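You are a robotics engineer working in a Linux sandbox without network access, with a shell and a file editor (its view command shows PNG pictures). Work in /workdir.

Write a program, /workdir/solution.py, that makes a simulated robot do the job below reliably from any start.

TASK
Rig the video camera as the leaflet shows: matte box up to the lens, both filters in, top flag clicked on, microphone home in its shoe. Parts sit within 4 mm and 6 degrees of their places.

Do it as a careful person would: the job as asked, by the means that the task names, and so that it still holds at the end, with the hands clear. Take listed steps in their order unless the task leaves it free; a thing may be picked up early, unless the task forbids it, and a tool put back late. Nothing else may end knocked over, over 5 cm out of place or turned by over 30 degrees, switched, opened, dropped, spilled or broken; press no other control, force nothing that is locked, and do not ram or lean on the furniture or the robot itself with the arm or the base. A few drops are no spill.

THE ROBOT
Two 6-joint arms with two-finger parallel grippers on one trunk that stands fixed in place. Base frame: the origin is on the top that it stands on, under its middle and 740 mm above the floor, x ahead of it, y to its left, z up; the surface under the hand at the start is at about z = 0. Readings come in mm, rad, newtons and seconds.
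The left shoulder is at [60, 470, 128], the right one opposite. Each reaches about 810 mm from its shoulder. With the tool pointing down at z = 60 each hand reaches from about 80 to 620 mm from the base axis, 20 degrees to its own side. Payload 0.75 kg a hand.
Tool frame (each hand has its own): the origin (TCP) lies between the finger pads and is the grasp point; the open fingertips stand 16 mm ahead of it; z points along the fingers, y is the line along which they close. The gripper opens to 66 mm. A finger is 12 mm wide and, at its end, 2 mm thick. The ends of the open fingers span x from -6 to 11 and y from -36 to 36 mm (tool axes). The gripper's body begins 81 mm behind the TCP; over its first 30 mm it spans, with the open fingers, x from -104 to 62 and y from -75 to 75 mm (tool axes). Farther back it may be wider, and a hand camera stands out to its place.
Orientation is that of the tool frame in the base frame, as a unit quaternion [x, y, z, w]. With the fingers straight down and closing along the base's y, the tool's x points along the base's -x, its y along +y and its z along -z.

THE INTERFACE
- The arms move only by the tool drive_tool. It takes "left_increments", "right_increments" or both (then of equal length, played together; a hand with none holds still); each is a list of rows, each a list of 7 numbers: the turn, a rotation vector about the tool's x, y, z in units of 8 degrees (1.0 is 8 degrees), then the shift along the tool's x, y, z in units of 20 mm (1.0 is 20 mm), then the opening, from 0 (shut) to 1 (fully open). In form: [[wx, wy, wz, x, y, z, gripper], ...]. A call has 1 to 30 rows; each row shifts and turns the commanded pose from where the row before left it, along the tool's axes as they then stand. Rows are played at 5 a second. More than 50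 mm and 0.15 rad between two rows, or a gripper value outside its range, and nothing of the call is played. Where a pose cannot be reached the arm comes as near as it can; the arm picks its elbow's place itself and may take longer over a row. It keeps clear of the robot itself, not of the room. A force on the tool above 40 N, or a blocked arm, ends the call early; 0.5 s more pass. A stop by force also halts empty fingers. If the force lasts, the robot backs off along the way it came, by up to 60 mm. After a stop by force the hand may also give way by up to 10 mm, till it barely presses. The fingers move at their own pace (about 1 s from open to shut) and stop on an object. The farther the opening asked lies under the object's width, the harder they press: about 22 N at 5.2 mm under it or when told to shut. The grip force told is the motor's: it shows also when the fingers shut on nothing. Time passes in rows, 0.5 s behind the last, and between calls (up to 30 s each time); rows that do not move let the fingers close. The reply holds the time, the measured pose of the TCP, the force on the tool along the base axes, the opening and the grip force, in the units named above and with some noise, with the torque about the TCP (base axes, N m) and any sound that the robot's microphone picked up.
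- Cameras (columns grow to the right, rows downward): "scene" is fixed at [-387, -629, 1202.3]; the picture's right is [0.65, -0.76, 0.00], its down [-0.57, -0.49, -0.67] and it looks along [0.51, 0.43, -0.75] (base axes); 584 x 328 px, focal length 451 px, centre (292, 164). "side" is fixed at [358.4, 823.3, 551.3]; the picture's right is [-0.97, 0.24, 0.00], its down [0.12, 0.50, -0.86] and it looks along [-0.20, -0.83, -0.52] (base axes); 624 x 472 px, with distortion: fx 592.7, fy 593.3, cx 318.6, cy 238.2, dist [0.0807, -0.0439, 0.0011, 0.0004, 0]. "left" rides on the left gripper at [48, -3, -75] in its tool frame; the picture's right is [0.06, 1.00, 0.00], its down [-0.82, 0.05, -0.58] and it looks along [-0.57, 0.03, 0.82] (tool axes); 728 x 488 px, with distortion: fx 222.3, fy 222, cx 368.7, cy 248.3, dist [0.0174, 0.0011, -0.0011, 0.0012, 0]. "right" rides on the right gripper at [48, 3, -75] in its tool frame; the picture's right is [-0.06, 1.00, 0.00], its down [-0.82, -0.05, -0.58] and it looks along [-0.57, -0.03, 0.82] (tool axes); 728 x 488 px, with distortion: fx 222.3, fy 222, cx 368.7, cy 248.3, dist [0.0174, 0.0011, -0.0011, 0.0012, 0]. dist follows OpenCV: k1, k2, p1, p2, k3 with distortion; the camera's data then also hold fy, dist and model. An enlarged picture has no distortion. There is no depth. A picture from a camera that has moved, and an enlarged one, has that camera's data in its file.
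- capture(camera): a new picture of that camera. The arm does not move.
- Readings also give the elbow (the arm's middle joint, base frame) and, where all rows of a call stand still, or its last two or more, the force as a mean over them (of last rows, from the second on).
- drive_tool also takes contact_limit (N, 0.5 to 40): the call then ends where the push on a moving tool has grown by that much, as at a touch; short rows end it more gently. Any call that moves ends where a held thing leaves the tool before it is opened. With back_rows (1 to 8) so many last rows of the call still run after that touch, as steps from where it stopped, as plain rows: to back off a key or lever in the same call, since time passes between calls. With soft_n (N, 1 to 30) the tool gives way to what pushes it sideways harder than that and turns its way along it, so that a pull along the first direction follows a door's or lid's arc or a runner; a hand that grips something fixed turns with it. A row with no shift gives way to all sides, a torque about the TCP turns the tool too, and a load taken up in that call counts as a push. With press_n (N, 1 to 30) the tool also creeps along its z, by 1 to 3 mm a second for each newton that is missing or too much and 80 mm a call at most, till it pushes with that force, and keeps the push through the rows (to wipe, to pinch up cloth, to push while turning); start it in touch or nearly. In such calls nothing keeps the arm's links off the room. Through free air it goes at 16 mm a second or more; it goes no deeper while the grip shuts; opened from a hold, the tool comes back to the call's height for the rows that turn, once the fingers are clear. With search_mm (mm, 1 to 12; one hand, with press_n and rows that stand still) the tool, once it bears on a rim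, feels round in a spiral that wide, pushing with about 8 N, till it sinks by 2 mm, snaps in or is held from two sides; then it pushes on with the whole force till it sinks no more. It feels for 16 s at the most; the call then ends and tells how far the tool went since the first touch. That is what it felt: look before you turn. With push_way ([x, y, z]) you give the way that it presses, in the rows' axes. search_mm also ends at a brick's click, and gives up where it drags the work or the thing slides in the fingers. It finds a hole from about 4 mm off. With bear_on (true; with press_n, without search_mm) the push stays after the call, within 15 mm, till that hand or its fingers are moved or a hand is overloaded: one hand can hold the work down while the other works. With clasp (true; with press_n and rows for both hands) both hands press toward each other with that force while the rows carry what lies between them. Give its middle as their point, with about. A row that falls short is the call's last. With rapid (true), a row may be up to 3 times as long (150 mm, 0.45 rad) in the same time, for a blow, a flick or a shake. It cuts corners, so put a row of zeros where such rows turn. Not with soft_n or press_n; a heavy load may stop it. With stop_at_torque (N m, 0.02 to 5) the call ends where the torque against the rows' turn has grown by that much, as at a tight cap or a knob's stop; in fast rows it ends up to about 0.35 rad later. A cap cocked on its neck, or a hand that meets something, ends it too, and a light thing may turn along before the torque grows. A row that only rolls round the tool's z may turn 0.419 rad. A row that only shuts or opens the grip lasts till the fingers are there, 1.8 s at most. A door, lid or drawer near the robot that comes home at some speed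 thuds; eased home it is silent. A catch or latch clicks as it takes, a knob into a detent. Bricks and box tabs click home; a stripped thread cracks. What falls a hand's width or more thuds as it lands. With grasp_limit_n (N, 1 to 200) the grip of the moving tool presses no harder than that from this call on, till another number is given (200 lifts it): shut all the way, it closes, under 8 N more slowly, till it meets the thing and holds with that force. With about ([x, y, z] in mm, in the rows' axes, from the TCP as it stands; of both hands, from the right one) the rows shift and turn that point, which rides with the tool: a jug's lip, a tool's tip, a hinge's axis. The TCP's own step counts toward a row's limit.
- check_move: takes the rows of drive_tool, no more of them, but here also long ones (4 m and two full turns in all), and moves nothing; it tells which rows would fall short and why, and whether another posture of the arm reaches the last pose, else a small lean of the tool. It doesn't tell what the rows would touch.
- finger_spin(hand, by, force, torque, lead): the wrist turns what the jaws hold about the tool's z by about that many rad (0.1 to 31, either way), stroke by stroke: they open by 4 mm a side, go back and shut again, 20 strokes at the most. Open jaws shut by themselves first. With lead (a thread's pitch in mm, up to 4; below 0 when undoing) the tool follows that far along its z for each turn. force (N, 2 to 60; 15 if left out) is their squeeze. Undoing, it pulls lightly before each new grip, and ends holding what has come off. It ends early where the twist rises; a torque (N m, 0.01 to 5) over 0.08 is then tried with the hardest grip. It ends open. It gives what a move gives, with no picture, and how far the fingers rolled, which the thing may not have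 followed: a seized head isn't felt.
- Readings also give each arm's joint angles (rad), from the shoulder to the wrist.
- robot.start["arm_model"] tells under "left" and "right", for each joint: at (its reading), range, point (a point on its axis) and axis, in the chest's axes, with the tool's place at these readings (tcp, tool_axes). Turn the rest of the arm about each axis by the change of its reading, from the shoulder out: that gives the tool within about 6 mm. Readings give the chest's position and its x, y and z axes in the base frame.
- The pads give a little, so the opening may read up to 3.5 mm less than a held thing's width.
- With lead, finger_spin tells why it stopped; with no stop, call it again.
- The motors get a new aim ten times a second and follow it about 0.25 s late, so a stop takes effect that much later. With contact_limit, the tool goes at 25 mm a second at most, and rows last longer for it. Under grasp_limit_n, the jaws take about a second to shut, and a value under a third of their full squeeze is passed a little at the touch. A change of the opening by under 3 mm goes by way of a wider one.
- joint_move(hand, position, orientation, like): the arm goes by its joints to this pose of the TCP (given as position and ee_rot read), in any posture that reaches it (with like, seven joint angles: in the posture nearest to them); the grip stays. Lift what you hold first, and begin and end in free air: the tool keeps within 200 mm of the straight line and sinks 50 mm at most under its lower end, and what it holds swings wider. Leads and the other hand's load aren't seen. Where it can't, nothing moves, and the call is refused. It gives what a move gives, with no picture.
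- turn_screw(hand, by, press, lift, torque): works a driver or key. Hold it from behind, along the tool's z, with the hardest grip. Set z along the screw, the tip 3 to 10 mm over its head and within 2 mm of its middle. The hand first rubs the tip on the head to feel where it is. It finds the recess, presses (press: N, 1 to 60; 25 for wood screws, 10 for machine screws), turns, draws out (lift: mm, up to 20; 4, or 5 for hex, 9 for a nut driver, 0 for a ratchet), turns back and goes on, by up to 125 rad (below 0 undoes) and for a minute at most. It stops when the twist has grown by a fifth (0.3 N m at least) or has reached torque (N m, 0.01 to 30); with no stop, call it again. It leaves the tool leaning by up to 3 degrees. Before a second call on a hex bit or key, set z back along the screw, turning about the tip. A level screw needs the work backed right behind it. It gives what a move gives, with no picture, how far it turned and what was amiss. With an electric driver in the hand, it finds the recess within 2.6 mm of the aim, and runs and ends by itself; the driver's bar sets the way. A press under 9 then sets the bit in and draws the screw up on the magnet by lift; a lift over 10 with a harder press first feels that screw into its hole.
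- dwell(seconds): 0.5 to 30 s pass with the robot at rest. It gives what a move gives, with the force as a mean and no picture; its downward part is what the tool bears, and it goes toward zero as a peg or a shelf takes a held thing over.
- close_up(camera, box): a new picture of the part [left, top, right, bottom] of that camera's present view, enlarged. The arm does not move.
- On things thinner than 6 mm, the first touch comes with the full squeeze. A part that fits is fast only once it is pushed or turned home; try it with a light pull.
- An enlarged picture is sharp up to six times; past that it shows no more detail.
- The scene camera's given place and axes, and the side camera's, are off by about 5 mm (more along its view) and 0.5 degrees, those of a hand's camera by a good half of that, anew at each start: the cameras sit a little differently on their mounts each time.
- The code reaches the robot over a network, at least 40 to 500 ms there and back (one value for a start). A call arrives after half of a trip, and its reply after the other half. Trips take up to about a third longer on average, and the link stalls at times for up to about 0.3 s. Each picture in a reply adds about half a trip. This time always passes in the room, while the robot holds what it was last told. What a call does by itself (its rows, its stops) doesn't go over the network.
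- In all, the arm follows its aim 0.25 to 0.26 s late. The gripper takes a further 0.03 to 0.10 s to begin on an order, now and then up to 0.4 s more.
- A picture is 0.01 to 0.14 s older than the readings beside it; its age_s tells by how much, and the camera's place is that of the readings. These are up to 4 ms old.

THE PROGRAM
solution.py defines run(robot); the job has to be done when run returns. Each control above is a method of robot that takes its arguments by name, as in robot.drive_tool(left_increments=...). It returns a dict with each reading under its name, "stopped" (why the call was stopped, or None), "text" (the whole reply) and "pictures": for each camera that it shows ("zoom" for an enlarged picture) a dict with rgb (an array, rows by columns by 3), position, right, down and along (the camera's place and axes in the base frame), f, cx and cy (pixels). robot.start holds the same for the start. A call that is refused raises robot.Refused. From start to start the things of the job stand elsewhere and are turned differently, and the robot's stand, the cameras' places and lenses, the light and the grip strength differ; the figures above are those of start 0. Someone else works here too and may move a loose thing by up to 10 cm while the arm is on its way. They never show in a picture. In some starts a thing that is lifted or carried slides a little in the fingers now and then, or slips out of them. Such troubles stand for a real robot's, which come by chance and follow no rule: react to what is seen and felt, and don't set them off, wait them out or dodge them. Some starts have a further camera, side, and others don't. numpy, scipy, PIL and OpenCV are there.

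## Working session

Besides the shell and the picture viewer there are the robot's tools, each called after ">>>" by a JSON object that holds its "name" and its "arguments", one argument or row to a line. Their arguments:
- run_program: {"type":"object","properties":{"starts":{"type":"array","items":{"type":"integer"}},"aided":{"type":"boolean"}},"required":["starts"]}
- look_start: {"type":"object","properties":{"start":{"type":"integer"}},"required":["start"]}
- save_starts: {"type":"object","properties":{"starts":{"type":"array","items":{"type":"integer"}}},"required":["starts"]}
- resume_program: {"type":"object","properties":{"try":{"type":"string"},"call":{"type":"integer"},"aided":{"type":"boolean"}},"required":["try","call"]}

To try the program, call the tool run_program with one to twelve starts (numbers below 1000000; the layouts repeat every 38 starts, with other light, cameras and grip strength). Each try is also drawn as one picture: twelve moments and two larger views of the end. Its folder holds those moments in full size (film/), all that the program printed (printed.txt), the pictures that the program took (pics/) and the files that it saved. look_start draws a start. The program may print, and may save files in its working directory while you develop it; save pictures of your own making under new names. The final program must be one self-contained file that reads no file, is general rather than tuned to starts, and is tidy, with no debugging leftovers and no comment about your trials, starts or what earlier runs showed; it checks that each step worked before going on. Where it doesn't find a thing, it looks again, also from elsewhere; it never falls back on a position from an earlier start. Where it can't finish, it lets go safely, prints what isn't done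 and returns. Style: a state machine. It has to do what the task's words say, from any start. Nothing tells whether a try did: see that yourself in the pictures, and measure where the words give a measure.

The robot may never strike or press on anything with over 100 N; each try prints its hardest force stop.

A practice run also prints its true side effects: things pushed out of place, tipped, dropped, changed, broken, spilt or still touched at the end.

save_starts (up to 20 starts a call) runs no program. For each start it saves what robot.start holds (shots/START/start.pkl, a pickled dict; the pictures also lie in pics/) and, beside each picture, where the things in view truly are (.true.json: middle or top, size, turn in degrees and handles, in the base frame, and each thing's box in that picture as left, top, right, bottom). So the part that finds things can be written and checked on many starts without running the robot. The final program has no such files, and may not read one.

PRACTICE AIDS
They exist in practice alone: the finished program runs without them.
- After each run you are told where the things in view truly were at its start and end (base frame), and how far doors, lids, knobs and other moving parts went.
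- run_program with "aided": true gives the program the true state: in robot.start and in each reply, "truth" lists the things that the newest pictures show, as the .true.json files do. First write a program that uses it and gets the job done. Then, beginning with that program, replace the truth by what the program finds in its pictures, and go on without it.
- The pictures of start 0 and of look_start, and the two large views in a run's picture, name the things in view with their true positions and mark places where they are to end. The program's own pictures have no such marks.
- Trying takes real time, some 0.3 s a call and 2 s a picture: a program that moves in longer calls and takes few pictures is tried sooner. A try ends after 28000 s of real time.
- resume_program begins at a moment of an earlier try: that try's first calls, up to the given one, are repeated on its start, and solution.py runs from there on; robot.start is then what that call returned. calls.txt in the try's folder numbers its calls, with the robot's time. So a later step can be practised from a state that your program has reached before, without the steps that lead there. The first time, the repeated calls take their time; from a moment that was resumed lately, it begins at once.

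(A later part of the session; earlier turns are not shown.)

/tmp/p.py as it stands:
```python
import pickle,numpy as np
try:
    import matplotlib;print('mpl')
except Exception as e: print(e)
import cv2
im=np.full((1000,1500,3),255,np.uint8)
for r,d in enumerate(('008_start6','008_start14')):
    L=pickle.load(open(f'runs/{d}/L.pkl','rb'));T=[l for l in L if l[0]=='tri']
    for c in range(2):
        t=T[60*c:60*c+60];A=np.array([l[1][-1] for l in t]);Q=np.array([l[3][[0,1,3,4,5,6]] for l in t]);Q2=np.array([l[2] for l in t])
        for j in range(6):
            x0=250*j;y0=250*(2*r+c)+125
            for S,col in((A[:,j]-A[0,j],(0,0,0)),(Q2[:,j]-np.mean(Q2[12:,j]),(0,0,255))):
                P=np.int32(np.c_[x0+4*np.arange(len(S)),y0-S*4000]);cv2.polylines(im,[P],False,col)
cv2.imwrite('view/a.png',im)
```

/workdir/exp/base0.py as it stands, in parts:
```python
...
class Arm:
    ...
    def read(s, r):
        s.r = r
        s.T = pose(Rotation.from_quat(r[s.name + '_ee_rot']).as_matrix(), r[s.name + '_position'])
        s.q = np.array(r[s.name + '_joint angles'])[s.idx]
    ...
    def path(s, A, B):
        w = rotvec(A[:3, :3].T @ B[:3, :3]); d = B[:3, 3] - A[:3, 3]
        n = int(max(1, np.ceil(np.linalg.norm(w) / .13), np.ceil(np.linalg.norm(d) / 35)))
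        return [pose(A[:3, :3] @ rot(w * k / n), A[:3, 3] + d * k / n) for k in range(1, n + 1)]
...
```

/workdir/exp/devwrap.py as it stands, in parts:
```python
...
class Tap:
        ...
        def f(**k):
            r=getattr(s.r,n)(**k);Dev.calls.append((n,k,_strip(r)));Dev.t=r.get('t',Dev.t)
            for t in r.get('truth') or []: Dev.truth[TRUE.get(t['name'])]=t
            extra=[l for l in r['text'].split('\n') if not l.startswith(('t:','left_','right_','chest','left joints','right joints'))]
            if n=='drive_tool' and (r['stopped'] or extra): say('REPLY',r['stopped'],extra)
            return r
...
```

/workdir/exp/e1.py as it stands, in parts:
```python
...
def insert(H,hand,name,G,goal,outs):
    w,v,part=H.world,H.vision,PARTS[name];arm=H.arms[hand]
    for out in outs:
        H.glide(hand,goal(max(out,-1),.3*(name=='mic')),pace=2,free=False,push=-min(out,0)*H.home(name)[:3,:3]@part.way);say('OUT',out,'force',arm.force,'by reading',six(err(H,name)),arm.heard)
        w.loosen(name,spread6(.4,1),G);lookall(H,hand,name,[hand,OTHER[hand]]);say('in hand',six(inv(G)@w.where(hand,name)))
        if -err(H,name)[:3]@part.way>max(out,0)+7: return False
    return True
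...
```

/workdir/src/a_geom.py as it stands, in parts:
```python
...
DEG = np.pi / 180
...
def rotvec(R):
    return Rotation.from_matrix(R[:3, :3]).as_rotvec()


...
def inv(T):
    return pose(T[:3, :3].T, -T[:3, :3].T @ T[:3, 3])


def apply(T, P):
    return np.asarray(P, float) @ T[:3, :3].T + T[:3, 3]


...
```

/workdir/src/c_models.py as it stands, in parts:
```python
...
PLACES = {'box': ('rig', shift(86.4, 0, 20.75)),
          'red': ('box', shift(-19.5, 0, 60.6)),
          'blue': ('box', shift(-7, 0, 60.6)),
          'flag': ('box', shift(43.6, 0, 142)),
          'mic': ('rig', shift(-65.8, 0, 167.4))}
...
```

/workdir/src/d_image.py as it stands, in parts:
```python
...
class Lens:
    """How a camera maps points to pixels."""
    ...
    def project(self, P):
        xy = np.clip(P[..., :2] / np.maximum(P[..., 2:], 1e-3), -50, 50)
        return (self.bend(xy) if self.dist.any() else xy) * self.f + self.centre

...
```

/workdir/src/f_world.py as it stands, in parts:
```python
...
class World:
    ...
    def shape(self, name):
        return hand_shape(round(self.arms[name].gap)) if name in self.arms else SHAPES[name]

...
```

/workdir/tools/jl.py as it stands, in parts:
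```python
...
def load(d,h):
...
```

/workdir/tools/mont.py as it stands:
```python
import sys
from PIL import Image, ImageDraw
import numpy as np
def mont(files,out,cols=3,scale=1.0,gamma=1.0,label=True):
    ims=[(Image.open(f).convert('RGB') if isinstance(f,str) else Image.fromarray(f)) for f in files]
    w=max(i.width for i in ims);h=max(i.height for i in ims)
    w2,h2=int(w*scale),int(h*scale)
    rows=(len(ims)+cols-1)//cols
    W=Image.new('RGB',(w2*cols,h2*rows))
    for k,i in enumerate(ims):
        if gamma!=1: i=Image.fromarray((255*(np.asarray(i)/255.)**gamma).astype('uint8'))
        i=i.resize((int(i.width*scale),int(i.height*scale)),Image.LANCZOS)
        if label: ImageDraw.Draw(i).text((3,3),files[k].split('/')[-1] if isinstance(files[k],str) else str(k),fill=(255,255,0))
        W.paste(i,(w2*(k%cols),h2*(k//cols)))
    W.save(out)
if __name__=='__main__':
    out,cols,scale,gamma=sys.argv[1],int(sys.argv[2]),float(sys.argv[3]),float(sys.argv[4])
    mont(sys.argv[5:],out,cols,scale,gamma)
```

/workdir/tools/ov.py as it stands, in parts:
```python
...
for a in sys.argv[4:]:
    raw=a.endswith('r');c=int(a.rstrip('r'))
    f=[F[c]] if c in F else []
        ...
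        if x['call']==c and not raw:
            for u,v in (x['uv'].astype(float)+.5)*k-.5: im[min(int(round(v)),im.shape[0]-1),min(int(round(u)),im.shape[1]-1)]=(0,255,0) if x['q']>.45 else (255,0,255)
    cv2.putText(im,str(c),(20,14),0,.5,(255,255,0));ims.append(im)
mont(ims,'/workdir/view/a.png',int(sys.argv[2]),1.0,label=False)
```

View /workdir/view/a.png

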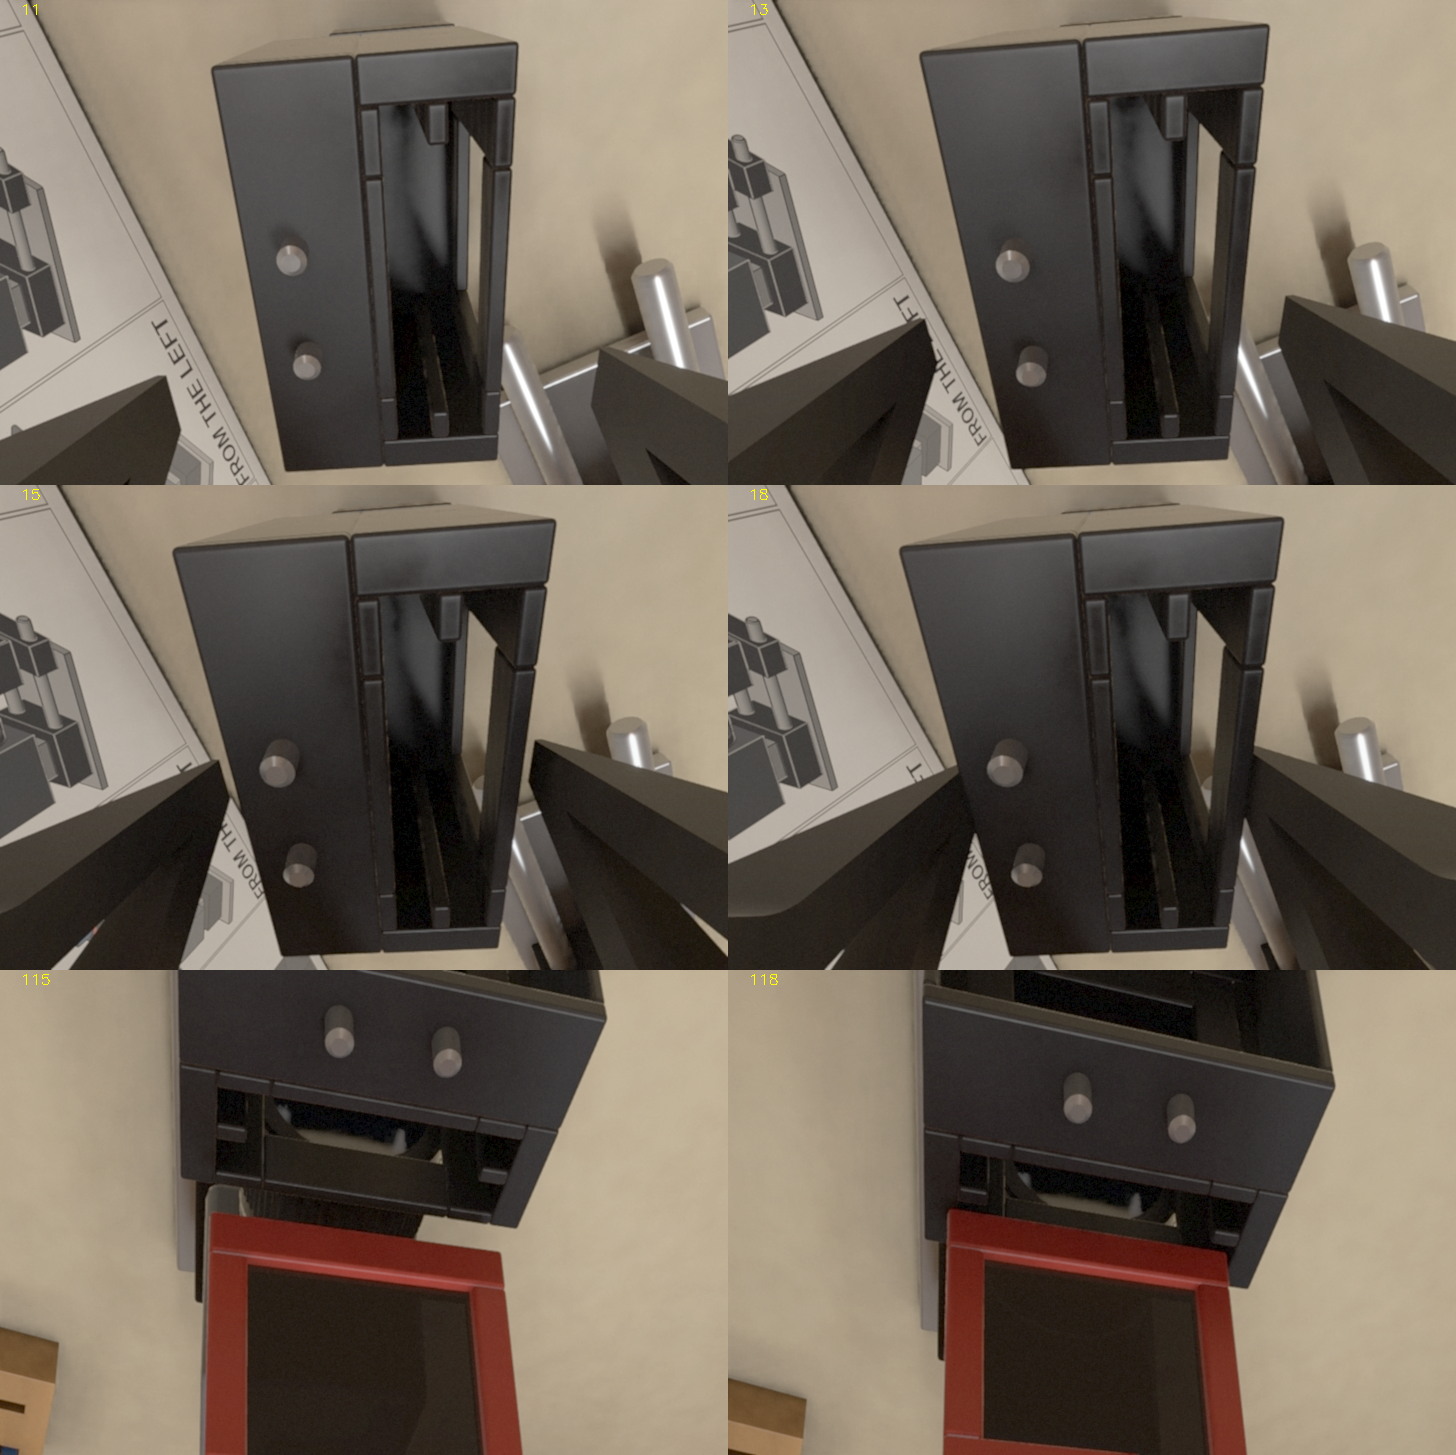

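```bash
cd /workdir; ls runs/*/L.pkl; sed -i "s/('008_start6','008_start14')/('009_start6','009_start4')/" /tmp/p.py; python3 /tmp/p.py
```

```text
runs/009_start4/L.pkl
runs/009_start6/L.pkl
runs/009_start8/L.pkl
runs/011_start19/L.pkl
No module named 'matplotlib'
```

View /workdir/view/a.png

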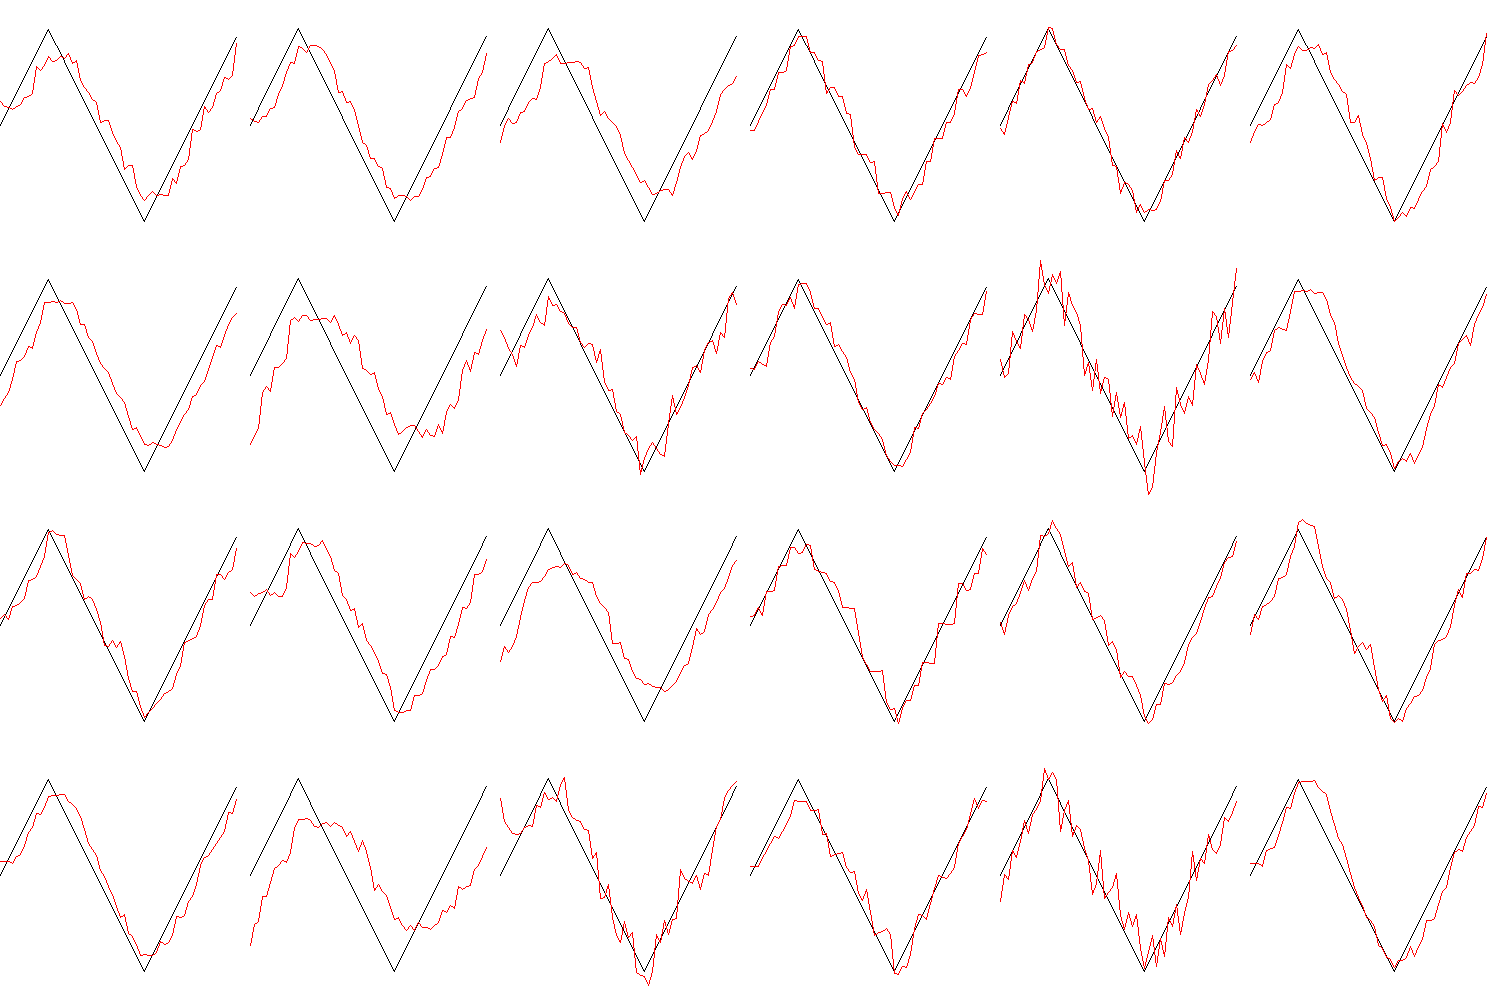

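```bash
cd /workdir; python3 tools/ov.py 010_start19 1 2.6 232; python3 -c "
from PIL import Image
im=Image.open('view/a.png');im.crop((430,0,1560,1268)).save('view/a.png')"; grep '  fit' runs/010_start19/log.txt | grep -E '^\[(15[5-9]|16[0-9]|22[0-9]|23[0-2]) '
```

```text
[155 265s]   fit left blue q0.85 n344 s0 (0.0 -0.0 -0.1 | -0.0 0.1 -0.2) 
[156 265s]   fit scene box q0.82 n155 s1 (0.2 0.1 0.3 | -0.1 0.2 -0.1) 
[156 265s]   fit scene blue q0.88 n296 s2 (1.0 -1.0 1.5 | -0.1 0.3 0.5) 
[158 272s]   fit right box q0.75 n511 s0 (-0.2 0.3 -0.1 | -0.0 0.2 -0.3) 
[158 272s]   fit right blue q0.85 n279 s7 (0.4 -0.5 -1.7 | 0.4 -0.4 -0.1) 
[160 277s]   fit left blue q0.84 n344 s1 (-0.1 0.1 -0.0 | 0.2 0.4 -0.0) 
[160 277s]   fit left box q1.00 n16 s0 (-0.0 -0.1 -0.0 | 0.0 0.0 -0.1) 
[161 277s]   fit right box q0.69 n524 s1 (0.2 -0.2 0.6 | -0.1 0.3 -0.1) 
[161 277s]   fit right blue q0.85 n301 s3 (0.5 -0.2 2.0 | 0.2 0.1 0.0) 
[168 289s]   fit left blue q0.83 n326 s0 (0.1 0.0 -0.0 | 0.0 0.2 -0.0) 
[168 289s]   fit left box q1.00 n19 s0 (-0.0 0.2 0.0 | 0.0 0.0 -0.1) 
[169 289s]   fit right box q0.74 n496 s8 (1.2 -0.0 0.3 | -0.0 1.0 0.2) 
[169 289s]   fit right blue q0.84 n287 s4 (0.2 0.1 0.4 | -0.0 -1.0 -0.6) 
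[220 362s]   fit left blue q0.87 n327 s0 (0.2 -0.0 -0.1 | -0.0 -0.4 -0.1) 
[220 362s]   fit left box q1.00 n19 s0 (0.0 0.6 0.1 | 0.0 -0.0 0.2) 
[221 362s]   fit right box q0.75 n464 s2 (0.8 -0.0 0.0 | -0.0 0.4 -0.0) 
[221 362s]   fit right blue q0.85 n282 s2 (0.3 0.0 0.7 | -0.1 -0.1 -0.8) 
[223 366s]   fit left blue q0.84 n330 s4 (-0.2 0.1 -0.1 | 0.2 0.9 0.6) 
[223 366s]   fit left box q1.00 n16 s0 (0.0 0.4 0.1 | 0.0 -0.0 0.2) 
[224 366s]   fit right box q0.71 n502 s1 (-0.5 -0.0 0.1 | 0.0 -0.4 0.0) 
[224 366s]   fit right blue q0.84 n329 s1 (0.7 0.3 0.5 | -0.2 0.1 0.1) 
[231 378s]   fit left blue q0.84 n325 s0 (-0.2 -0.1 0.0 | 0.1 0.6 0.5) 
[231 378s]   fit left box q1.00 n19 s0 (-0.0 0.6 0.1 | 0.0 -0.0 0.1) 
[232 378s]   fit right box q0.73 n487 s4 (1.0 0.1 0.2 | -0.0 0.6 0.1) 
[232 378s]   fit right blue q0.83 n285 s7 (-0.1 -0.4 0.6 | 0.1 -1.0 -1.1) 
```

View /workdir/view/a.png

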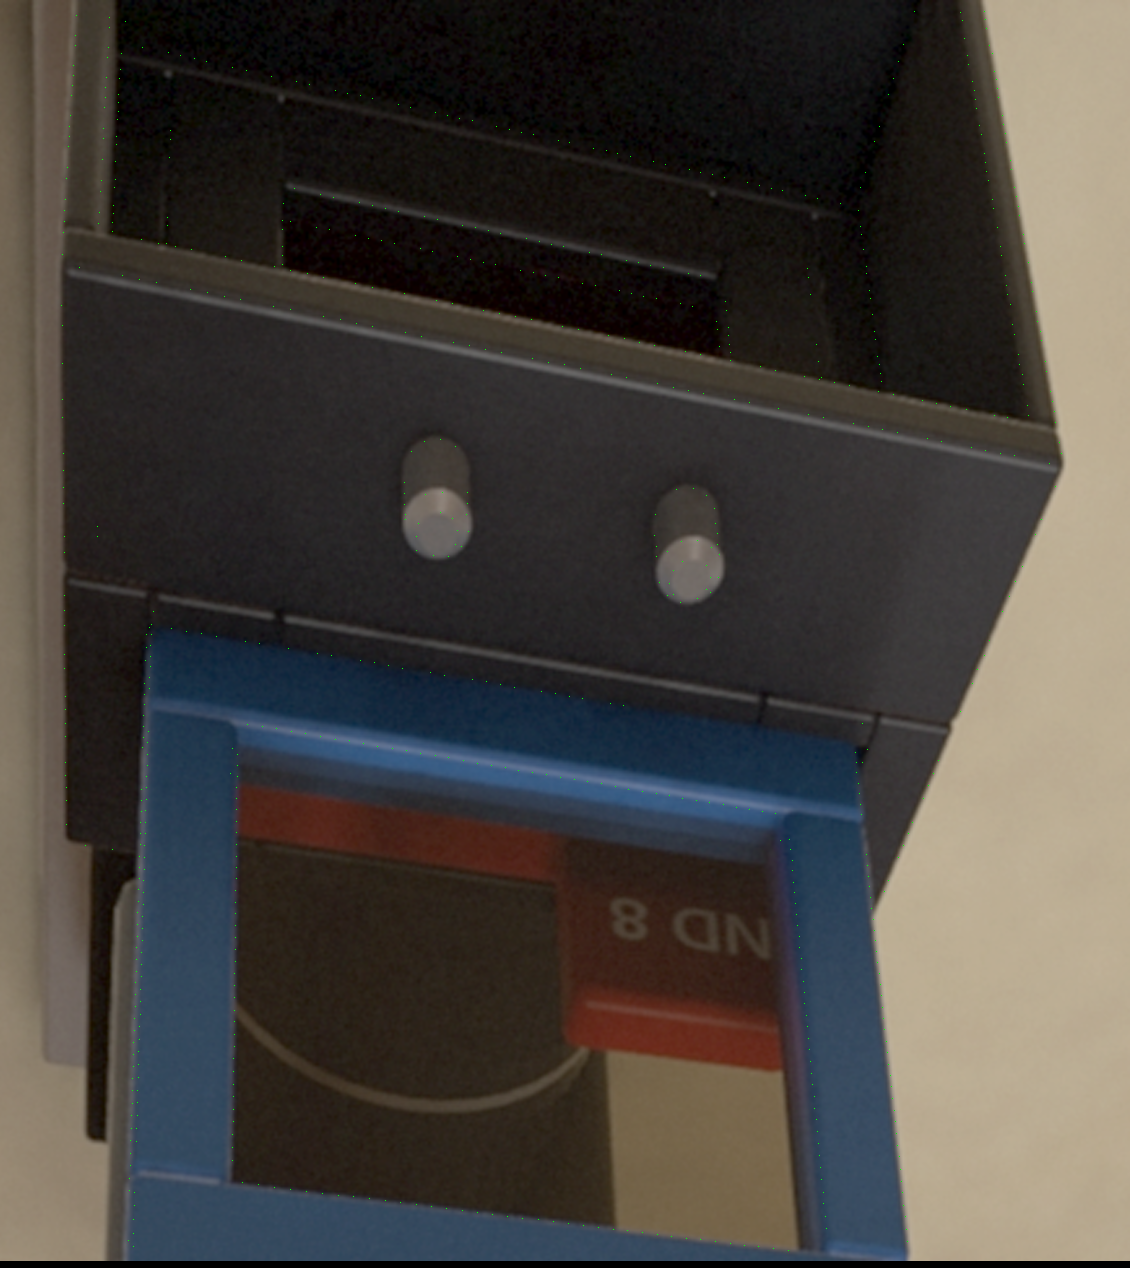

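```bash
cd /workdir; cat > /tmp/p.py <<'EOF'
import sys;sys.path.insert(0,'/workdir/tools')
from dev import *
S,calls,fits=pickle.load(open('runs/010_start19/log.pkl','rb'))
for c in (118,126,129,132,158,161,169,172,180,183,224,232,235,242,245):
    F={f['name']:f for f in fits if f['call']==c};n='blue' if 'blue' in F else 'red'
    T=inv(F['box']['T']@PLACES[n][1])@F[n]['T'];print(c,n,T[:3,3],rotvec(T)/DEG,'cam',inv(F['box']['T'])[:3,3])
p=calls[231][2]['pictures']['zoom'];print({k:v for k,v in p.items()})
F={f['name']:f for f in fits if f['call']==232}
L=Lens(p['f'],centre=(p['cx'],p['cy']))
pr=lambda n,P:L.project(apply(F[n]['T'],P))*2.6-[430,0]
print(pr('box',[(27.9,0,141.8),(1.3,0,141.8),(-2.1,0,141.8),(1.3,25,141.8),(1.3,37.5,141.8),(1.3,-37.5,141.8),(-27.9,45.85,141.8),(-27.9,-45.85,141.8)]))
print(pr('blue',[(4,0,0),(4,0,14),(4,37,0),(4,-37,0)]))
EOF
python3 /tmp/p.py
```

```text
118 red [ 1.96  3.14 84.55] [ 0.97 -0.67 -0.6 ] cam [142.68  36.69 339.6 ]
126 red [-0.39  0.48 77.03] [ 1.47  1.09 -0.24] cam [143.18  33.44 339.61]
129 red [ 0.16  0.17 63.37] [-0.13 -0.43 -0.1 ] cam [141.09  36.54 340.53]
132 red [ 0.95 -0.04 30.47] [-0.46 -0.42  0.31] cam [140.52  37.26 340.17]
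158 blue [  0.39   0.54 105.71] [ 0.95 -0.94  0.39] cam [154.01  38.47 340.04]
161 blue [ 2.24  0.08 88.77] [ 0.65 -0.35  0.01] cam [153.25  38.32 341.1 ]
169 blue [ 2.55  0.85 79.38] [ 0.24 -2.36 -0.69] cam [147.21  38.09 343.88]
172 blue [ 2.47  2.6  82.73] [-0.03  0.78  0.37] cam [152.33  38.31 341.58]
180 blue [ 3.12  1.49 79.56] [ 0.53 -2.24 -0.91] cam [147.46  36.66 343.56]
183 blue [ 1.17  2.6  82.25] [0.17 1.68 0.44] cam [151.05  36.81 342.08]
224 blue [ 1.53  1.2  85.49] [0.14 1.08 0.14] cam [149.24  37.05 341.62]
232 blue [ 2.25  0.87 79.48] [ 0.31 -1.48 -0.73] cam [144.49  36.63 343.56]
235 blue [ 2.54  1.83 92.91] [ 0.9  -0.17 -0.2 ] cam [149.28  37.15 341.48]
242 blue [ 2.75  0.89 79.51] [ 0.11 -1.55 -0.7 ] cam [146.74  37.05 342.57]
245 blue [ 1.87  0.69 77.49] [ 1.   -1.04 -0.61] cam [146.08  35.26 342.78]
{'position': array([ 355.3, -269.9,  366.4]), 'right': array([-0.98, -0.19,  0.03]), 'down': array([-0.03,  0.3 ,  0.95]), 'along': array([-0.19,  0.93, -0.3 ]), 'f': 780.8, 'cx': 361.8, 'cy': 796.9, 'age_s': 0.052}
[[588.34 368.96]
 [527.9  658.73]
 [521.2  690.83]
 [280.03 615.91]
 [151.54 593.71]
 [878.5  719.29]
 [ 66.42 845.49]
 [855.95 962.23]]
[[515.49 665.4 ]
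 [519.99 769.58]
 [148.21 598.96]
 [856.57 727.11]]
```

```bash
cd /workdir; python3 - <<'EOF'
import re
s=open('tools/ov.py').read()
s=s.replace("im[min(int(round(v)),im.shape[0]-1),min(int(round(u)),im.shape[1]-1)]=(0,255,0) if x['q']>.45 else (255,0,255)",
"""
                if k>1.6: cv2.circle(im,(int(round(u)),int(round(v))),1,(255,0,255) if im[min(int(v),im.shape[0]-1),min(int(u),im.shape[1]-1),1]>130 else (0,255,0),-1)
                else: im[min(int(round(v)),im.shape[0]-1),min(int(round(u)),im.shape[1]-1)]=(0,255,0) if x['q']>.45 else (255,0,255)""")
s=s.replace("raw=a.endswith('r')","a,*crop=a.split(':');raw=a.endswith('r')")
s=s.replace("    cv2.putText","    if crop: l,t,r,b=[int(float(x)*k) for x in crop[0].split(',')];im=im[t:b,l:r].copy()\n    cv2.putText")
open('tools/ov.py','w').write(s)
EOF
python3 tools/ov.py 010_start19 1 3 115:160,30,600,300 158:160,180,600,400
```

```text
(no output)
```

View /workdir/view/a.png

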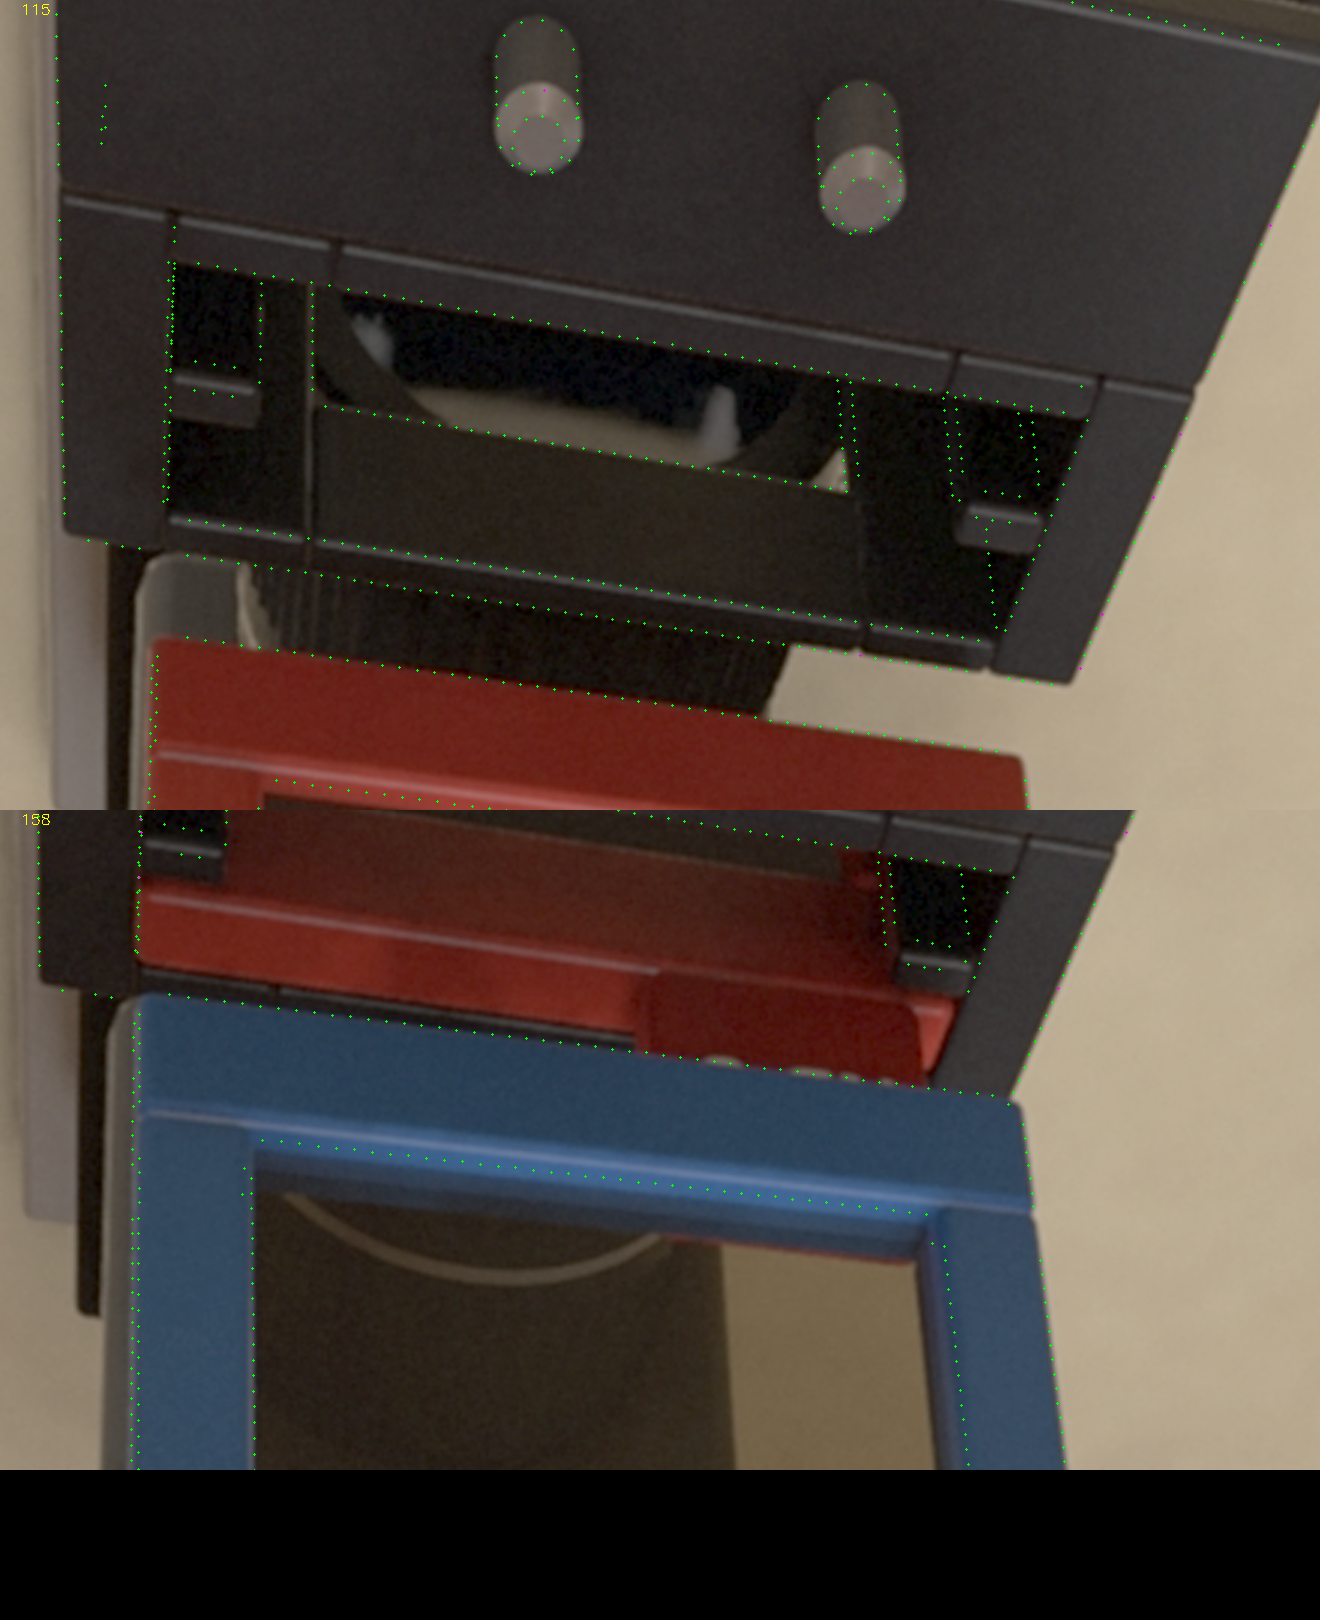

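```bash
cd /workdir; python3 -c "
import json
for t in json.load(open('shots/0/pics/000_scene.true.json'))['things']: print({k:v for k,v in t.items()})"; cat tools/fitdims.py; sed -n 1,76p tools/pm.py
```

```text
{'name': 'matte box', 'centre': [185.0, -155.0, 75.0], 'size': [56.0, 92.0, 150.0], 'yaw': 160.0, 'tilt': 0, 'foot_top_z': [0.0, 150.0], 'box': [281, 197, 313, 252]}
{'name': 'red filter', 'centre': [310.0, 344.0, 61.0], 'size': [8.0, 74.0, 106.0], 'yaw': -118.0, 'tilt': 0, 'foot_top_z': [8.0, 114.0], 'box': [202, 119, 225, 139]}
{'name': 'blue filter', 'centre': [333.0, 387.0, 61.0], 'size': [8.0, 74.0, 106.0], 'yaw': -118.0, 'tilt': 0, 'foot_top_z': [8.0, 114.0], 'box': [199, 107, 221, 130]}
{'name': 'orange microphone', 'centre': [342.0, 211.0, 22.0], 'size': [82.0, 28.0, 44.0], 'yaw': 107.0, 'tilt': 0, 'foot_top_z': [0.0, 44.0], 'box': [239, 141, 258, 154]}
{'name': 'top flag', 'centre': [386.0, -307.0, 8.0], 'size': [71.0, 109.0, 16.0], 'yaw': 42.0, 'tilt': 0, 'foot_top_z': [0.0, 16.0], 'box': [356, 215, 390, 234]}
{'name': 'video camera', 'centre': [218.0, 70.0, 88.0], 'size': [250.0, 110.0, 175.0], 'yaw': -90.0, 'tilt': 0, 'foot_top_z': [0.0, 175.0], 'box': [214, 139, 287, 217]}
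{'name': 'filter stand', 'centre': [322.0, 366.0, 15.0], 'size': [110.0, 104.0, 30.0], 'yaw': -118.0, 'tilt': 0, 'foot_top_z': [0.0, 30.0], 'box': [196, 118, 231, 150]}
{'name': 'leaflet', 'centre': [498.0, 4.0, 133.0], 'size': [420.0, 193.0, 265.0], 'yaw': -90.0, 'tilt': 0, 'foot_top_z': [0.0, 265.0], 'box': [259, 66, 389, 204]}
import sys,pickle,json,os
sys.path.insert(0,'/workdir/tools')
from pm import *
exec(open('/workdir/src/d_image.py').read())
from mont import mont
rng=np.random.default_rng(0)
np.set_printoptions(suppress=True,precision=2,linewidth=200)
TAG={'matte box':'box','top flag':'flag','video camera':'rig','rods':'rig','shoe':'rig','red filter':'stand','orange microphone':'mic'}
TR={'box':'matte box','flag':'top flag','rig':'video camera','stand':'filter stand','mic':'orange microphone'}
def campose(p):
    U,_,V=np.linalg.svd(np.c_[p['right'],p['down'],p['along']]);return pose(U@V,p['position'])
def truepose(t): return pose(rot([0,0,t['yaw']*DEG]),[*t['centre'][:2],t['foot_top_z'][0]])
def coarse(pic,shape,T,L,blk=()):
    # L: 6xk sqrt covariance in object frame
    for rep in range(2):
        s=Sight(pic,shape,T,blk,spacing=12)
        if len(s)<10: return T
        Fl=s.flow@L;k=L.shape[1]
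        M=np.einsum('nik,nil->kl',Fl,Fl)/len(s);ev,V=np.linalg.eigh(M);sd=np.sqrt(np.maximum(ev,1e-9))
        z=rng.normal(size=(4000,k))*1.2
        for slack in(16,8,4,2):
            if slack>sd.max() and slack>2: continue
            for it in range(2):
                sc=(pic.closeness(s.uv+np.einsum('nik,mk->mni',Fl,z),s.normal,slack)*s.weight).sum(1)/s.weight.sum()-.003*(z*z).sum(1)
                top=z[np.argsort(-sc)[:25]]
                z=np.vstack([top,np.repeat(top,40,0)+(rng.normal(size=(1000,k))*np.minimum(.6,slack*.7/sd))@V.T])
        T=T@nudge(L@top[0]);L=L*.4
    return T
def match(pic,s,reach):
    d,c=pic.crossings(s.uv,s.normal,reach);return d,c
def assign(d,c,pred,sig):
    w=c*np.exp(-.5*((d-pred[:,None])/sig[:,None])**2);j=w.argmax(1);n=np.arange(len(d))
    return d[n,j],w[n,j]
def fine(pic,shape,T,sigs=(5,3,2,1.5),blk=()):
    for sg in sigs:
        s=Sight(pic,shape,T,blk)
        if len(s)<10: return T,0
        d,c=match(pic,s,int(2.5*sg)+2);x=np.zeros(6)
        for it in range(4):
            y,w=assign(d,c,s.across@x,np.hypot(sg,s.blur));W=w*s.weight
            x=np.linalg.solve(s.across.T@(s.across*W[:,None])+np.diag([.05]*3+[2000]*3),s.across.T@(W*y))
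        T=T@nudge(x)
    return T,W.sum()/s.weight.sum()
def overlay(pic,shape,T,gamma=.55,blk=()):
    im=(255*(pic.rgb/255)**gamma).astype('uint8').copy();s=Sight(pic,shape,T,blk,spacing=4)
    for (u,v),r in zip(s.uv,s.rim): cv2.circle(im,(int(u*16),int(v*16)),16,(0,255,0) if r else (255,0,255),-1,cv2.LINE_AA,4)
    return im
def load(name):
    out=[]
    for st in(6,8,27):
        L,tr,am=pickle.load(open(f'/workdir/runs/006_start{st}/log.pkl','rb'))
        for i,e in enumerate(L):
            if TAG[e['tag']]==name and not(st==27 and name=='flag' and i>9):
                C=campose(e['zoom']);O=truepose(tr[TR[name]])
                out.append(NS(st=st,i=i,pic=Picture(e['zoom']),T0=inv(C)@O,C=C,O=O,cam=e['cam'],e=e))
    return out
def dims(name):
    f=f'/workdir/tools/dims_{name}.json'
    return {**D0[name],**(json.load(open(f)) if os.path.exists(f) else {})}
def init(v,shape):
    a=(3.,3.*DEG) if v.cam in('left','right') else (6.,.6*DEG)
    L=np.c_[adjoint(inv(v.T0))@np.diag([a[0]]*3+[a[1]]*3),np.diag([3,3,3,.01,.01,.01])]
    v.T=coarse(v.pic,shape,v.T0,L);v.T,v.q=fine(v.pic,shape,v.T)
def bundle(name,V,d,sigs,fixed=()):
    keys=[k for k in d if k not in fixed]
    for sg in sigs:
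        sh=F[name](d);alt=[]
        for k in keys:
            for h in(1e-4,-1e-4):
                a=F[name]({**d,k:d[k]+h})
                if len(a.rows)==len(sh.rows):break
            else: a=sh
            alt.append((a,h))
        n=len(keys);H=np.zeros((n+6*len(V),)*2);g=np.zeros(len(H))
        for j,v in enumerate(V):
            s=Sight(v.pic,sh,v.T,spacing=3);eye=inv(v.T)[:3,3]
            ix=np.r_[:n,n+6*j:n+6*j+6];H[ix[n:],ix[n:]]+=[.5]*3+[2000]*3
            if len(s)<10: continue
            Jd=np.stack([((a.contour(eye)[0][s.index]-s.points)/h*s.across[:,:3]).sum(1) for a,h in alt],1)
            Jd[abs(Jd)>100]=0
            sig=np.maximum(1.2,sg*s.scale)
            dd,c=match(v.pic,s,int(2.5*sig.max())+2);y,w=assign(dd,c,np.zeros(len(s)),np.hypot(sig,s.blur))
            v.q=(w*s.weight).sum()/s.weight.sum();W=w*s.weight/(.25+s.blur**2)
            J=np.c_[Jd,s.across];H[np.ix_(ix,ix)]+=J.T@(J*W[:,None]);g[ix]+=J.T@(W*y)
        H[range(n),range(n)]+=8
        x=np.linalg.solve(H,g)
        for k,e in zip(keys,x): d[k]=float(d[k]+e)
        for k in keys:
            if 'bev' in k: d[k]=max(d[k],0.01)
        for j,v in enumerate(V): v.T=v.T@nudge(x[n+6*j:n+6*j+6])
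    return dict(zip(keys,np.sqrt(np.diag(np.linalg.inv(H)))[:n]))
if __name__=='__main__':
    name=sys.argv[1];d=dims(name);sigs=eval(sys.argv[2])
    fixed=[]
    for a in sys.argv[3:]:
        k,x=a.split('=')
        if k[-1]==':': k=k[:-1];fixed.append(k)
        d[k]=float(x)
    V=load(name);sh=F[name](d)
    for v in V: init(v,sh)
    if sigs:
        q=np.median([v.q for v in V]);sd=bundle(name,[v for v in V if v.q>.7*q],d,sigs,fixed)
        print(' '.join(f'{k}={d[k]:.2f}'+('?' if sd.get(k,0)>.12 else '') for k in d))
    json.dump(d,open(f'/workdir/tools/dims_{name}.json','w'))
    sh=F[name](d)
    for v in V: v.T,v.q=fine(v.pic,sh,v.T)
    print(' '.join(f'{j}({v.st}:{v.i})={v.q:.2f}' for j,v in enumerate(V)))
    for j,v in enumerate(V): cv2.imwrite(f'/workdir/view/{name}{j}.png',overlay(v.pic,sh,v.T)[...,::-1])
    pickle.dump([(v.st,v.i,v.cam,v.T,v.q,v.C,v.O,v.e['q'],v.e['T']) for v in V],open(f'/workdir/tools/poses_{name}.pkl','wb'))
# parametric models for dimension fitting
exec(open('/workdir/src/a_geom.py').read());exec(open('/workdir/src/b_shape.py').read())
from types import SimpleNamespace as NS
def box(d):
    d=NS(**d);s=Shape();k='black'
    s.block((d.fx0,d.fx1),(-d.fy,d.fy),(0,d.fz),k)
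    for y in(-d.by,d.by):
        s.ring((d.fx0,y,d.bz),-X,d.br);s.ring((d.fx1,y,d.bz),X,d.br)
    s.block((d.nx0,d.nx1),(-d.ny,d.ny),(d.fz,d.z0),k,d.bev)
    x0,x1=-d.hx,d.hx
    for g in(-1,1):
        s.block((x0,d.xh),(g*d.sy,g*46),(d.z0,d.z1),k,d.bev)
        s.block((d.xh,x1),(g*(46-d.t),g*46),(d.z0,d.z1),k,d.bev)
        for xs in((x0,d.xa),(d.xb,d.xh)):
            s.block(xs,(g*d.wy,g*d.sy),(d.wz0,d.wz1),k,d.bev)
        s.block((d.dx0,d.dx1),(g*d.dy,g*d.sy),(d.zf,d.dz),k,d.bev)
        s.turned((d.px,g*d.py,0),Z,[(d.z1,d.pr),(d.pz-d.pc,d.pr),(d.pz,d.pr2)],'steel')
    for xs in((x0,d.xa),(d.xb,d.xh)):
        s.block(xs,(-d.sy,d.sy),(d.wz1,d.z1),k,d.bev)
        s.block(xs,(-d.sy,d.sy),(d.zf,d.wz0),k,d.bev)
    s.block((x0,d.xh),(-d.sy,d.sy),(d.z0,d.zf),k,d.bev)
    s.block((d.xh,x1),(d.t-46,46-d.t),(d.z0,d.z0+d.t),k,d.bev)
    s.block((d.xh,x1),(d.t-46,46-d.t),(d.z1-d.tt,d.z1),k,d.bev)
    return s.done()
def flag(d):
    d=NS(**d);s=Shape()
    s.block((d.x0,d.x1),(-d.y,d.y),(0,d.h),'grey')
    half=[(d.x1,d.py0),(d.px1,d.py1),(35.5,d.py2)]
    s.plate([(x,-y) for x,y in half]+half[::-1],(d.pz0,d.pz1),'grey')
    s.rows=[r for r in s.rows if not (r[:,0].min()>d.px1-.01 and r[:,0].max()<35.49)]
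    for y in(-d.hy,d.hy):
        s.outline([(d.hx+a*d.hw,y+b*d.hv,d.h) for a,b in((-1,-1),(1,-1),(1,1),(-1,1))],Z)
    return s.done()
def mic(d):
    d=NS(**d);s=Shape()
    s.block((d.fx0,d.fx1),(-d.fy,d.fy),(0,d.fz),'black',.4)
    s.block((d.nx0,d.nx1),(-d.ny,d.ny),(d.fz,22),'black',.4)
    s.turned((0,0,d.z),X,[(-41,d.rc),(d.c-41,d.r),(d.xm,d.r)],'black')
    s.turned((0,0,d.z),X,[(d.xm,d.r0),(d.xm+d.l0,d.R),(41-d.l1,d.R),(41,d.r1)],'orange')
    return s.done()
def filt(d,s,x,g,k,z=0):
    s.block((x-d.t,x+d.t),(-d.w,d.w),(z,z+d.b0),k,d.bev)
    s.block((x-d.t,x+d.t),(-d.w,d.w),(z+d.b1,z+d.h),k,d.bev)
    for q in(-1,1): s.block((x-d.t,x+d.t),(q*d.wi,q*d.w),(z+d.b0,z+d.b1),k,d.bev)
    s.block((x-1,x+1),(-d.wi,d.wi),(z+d.b0,z+d.b1),'glass',weight=0)
    s.block((x-d.tt,x+d.tt),(g*d.ty0,g*d.ty1),(z+d.h,z+106),k,d.tbev)
def stand(d):
    d=NS(**d);s=Shape()
    s.block((-55,55),(-d.sy,d.sy),(0,d.sz),'wood')
    filt(d,s,d.xr,-1,'red',8);filt(d,s,d.xb,1,'blue',8)
    for x in(-24,24): s.outline([(x+a*d.ox,b*d.oy,d.sz) for a,b in((-1,-1),(1,-1),(1,1),(-1,1))],Z)
    return s.done()
def rig(d):
    d=NS(**d);s=Shape()
    s.block((d.px0,d.px1),(-d.py,d.py),(d.pz0,d.pz),'steel',d.pbev)
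    s.block((d.kx0,d.kx1),(-d.ky,d.ky),(d.pz,d.kz),'black',d.kbev)
    s.block((d.nx0,d.nx1),(-d.ny,d.ny),(d.kz,d.z0),'steel',1.)
    s.block((d.x0,d.x1),(-d.y,d.y),(d.z0,d.z1),'grey',d.bev)
    s.turned((0,0,d.lz),X,[(d.x1,d.lr),(d.lx-d.lc,d.lr),(d.lx,d.lr2)],'black')
    for x in(d.wr0,d.wr1): s.ring((x,0,d.lz),X,d.lr,np.pi/2,owner=len(s.planes)-1)
    s.ring((d.lx,0,d.lz),X,d.gr)
    s.ring((d.bx,-d.y,d.bz),-Y,d.br)
    for g in(-1,1):
        s.turned((0,g*d.ry,d.rz),X,[(d.kx1,d.rr),(d.rx-d.rc,d.rr),(d.rx,d.rr2)],'steel')
        s.block((d.sxw,d.sx1),(g*d.sy1,g*d.sy2),(d.z1,d.sz0),'steel',.4)
        s.block((d.sx0,d.sx1),(g*d.sy0,g*d.sy2),(d.sz0,d.sz1),'steel',.4)
    s.block((d.sx1,d.sx2),(-d.sy2,d.sy2),(d.z1,d.sz1),'steel',.4)
    s.outline([(d.wx0,-d.y,d.wz0),(d.wx1,-d.y,d.wz0),(d.wx1,-d.y,d.wz1),(d.wx0,-d.y,d.wz1)],-Y)
    return s.done()
D0=dict(
box=dict(fx0=-24,fx1=10,fy=43,fz=30,by=30,bz=15,br=8,nx0=-20,nx1=5,ny=15,z0=50,z1=142,bev=.5,hx=28,xh=1,sy=38,t=3,tt=4,xa=-25,xb=-2,wy=27,wz0=69,wz1=123,dx0=-15,dx1=-12,dy=30,dz=136,zf=58,px=16,py=12,pz=150,pc=2,pr=3,pr2=2),
flag=dict(x0=-35.5,x1=-16.5,y=21,h=16,py0=45,px1=28,py1=54,py2=49,pz0=0,pz1=2,hy=12,hx=-26,hw=3.5,hv=3.5),
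mic=dict(fx0=-10,fx1=10,fy=10,fz=3,nx0=-7,nx1=7,ny=5,z=30,xm=3,r=11,c=1,rc=10,R=14,l0=2,r0=12,l1=6,r1=9),
stand=dict(sy=52,sz=30,xr=24,xb=-24,t=3,w=37,wi=27,b0=12,b1=70,h=82,bev=1.,tt=4,ty0=12,ty1=36,tbev=1.5,ox=4,oy=38),
rig=dict(px1=85,py=55,pz=10,pbev=1.5,kx0=-105,kx1=-15,ky=45,kz=55,kbev=1.5,nx0=-90,nx1=-30,ny=28,x0=-115,x1=-10,y=45,z0=75,z1=168,bev=5,lz=120,lx=60,lr=33,lc=2,lr2=31,ry=30,rz=38,rr=7.5,rr2=6.5,sx0=-75,sxw=-85,sx1=-45,sx2=-41,sy0=7,sy1=11,sy2=14,sz0=172,sz1=175,wx0=-103,wx1=-43,wz0=115,wz1=155,wr0=17,wr1=19.5,gr=24,bx=-31,bz=148,br=7,pz0=1,rc=4,rx=123,px0=-125))
F=dict(box=box,flag=flag,mic=mic,stand=stand,rig=rig)
```

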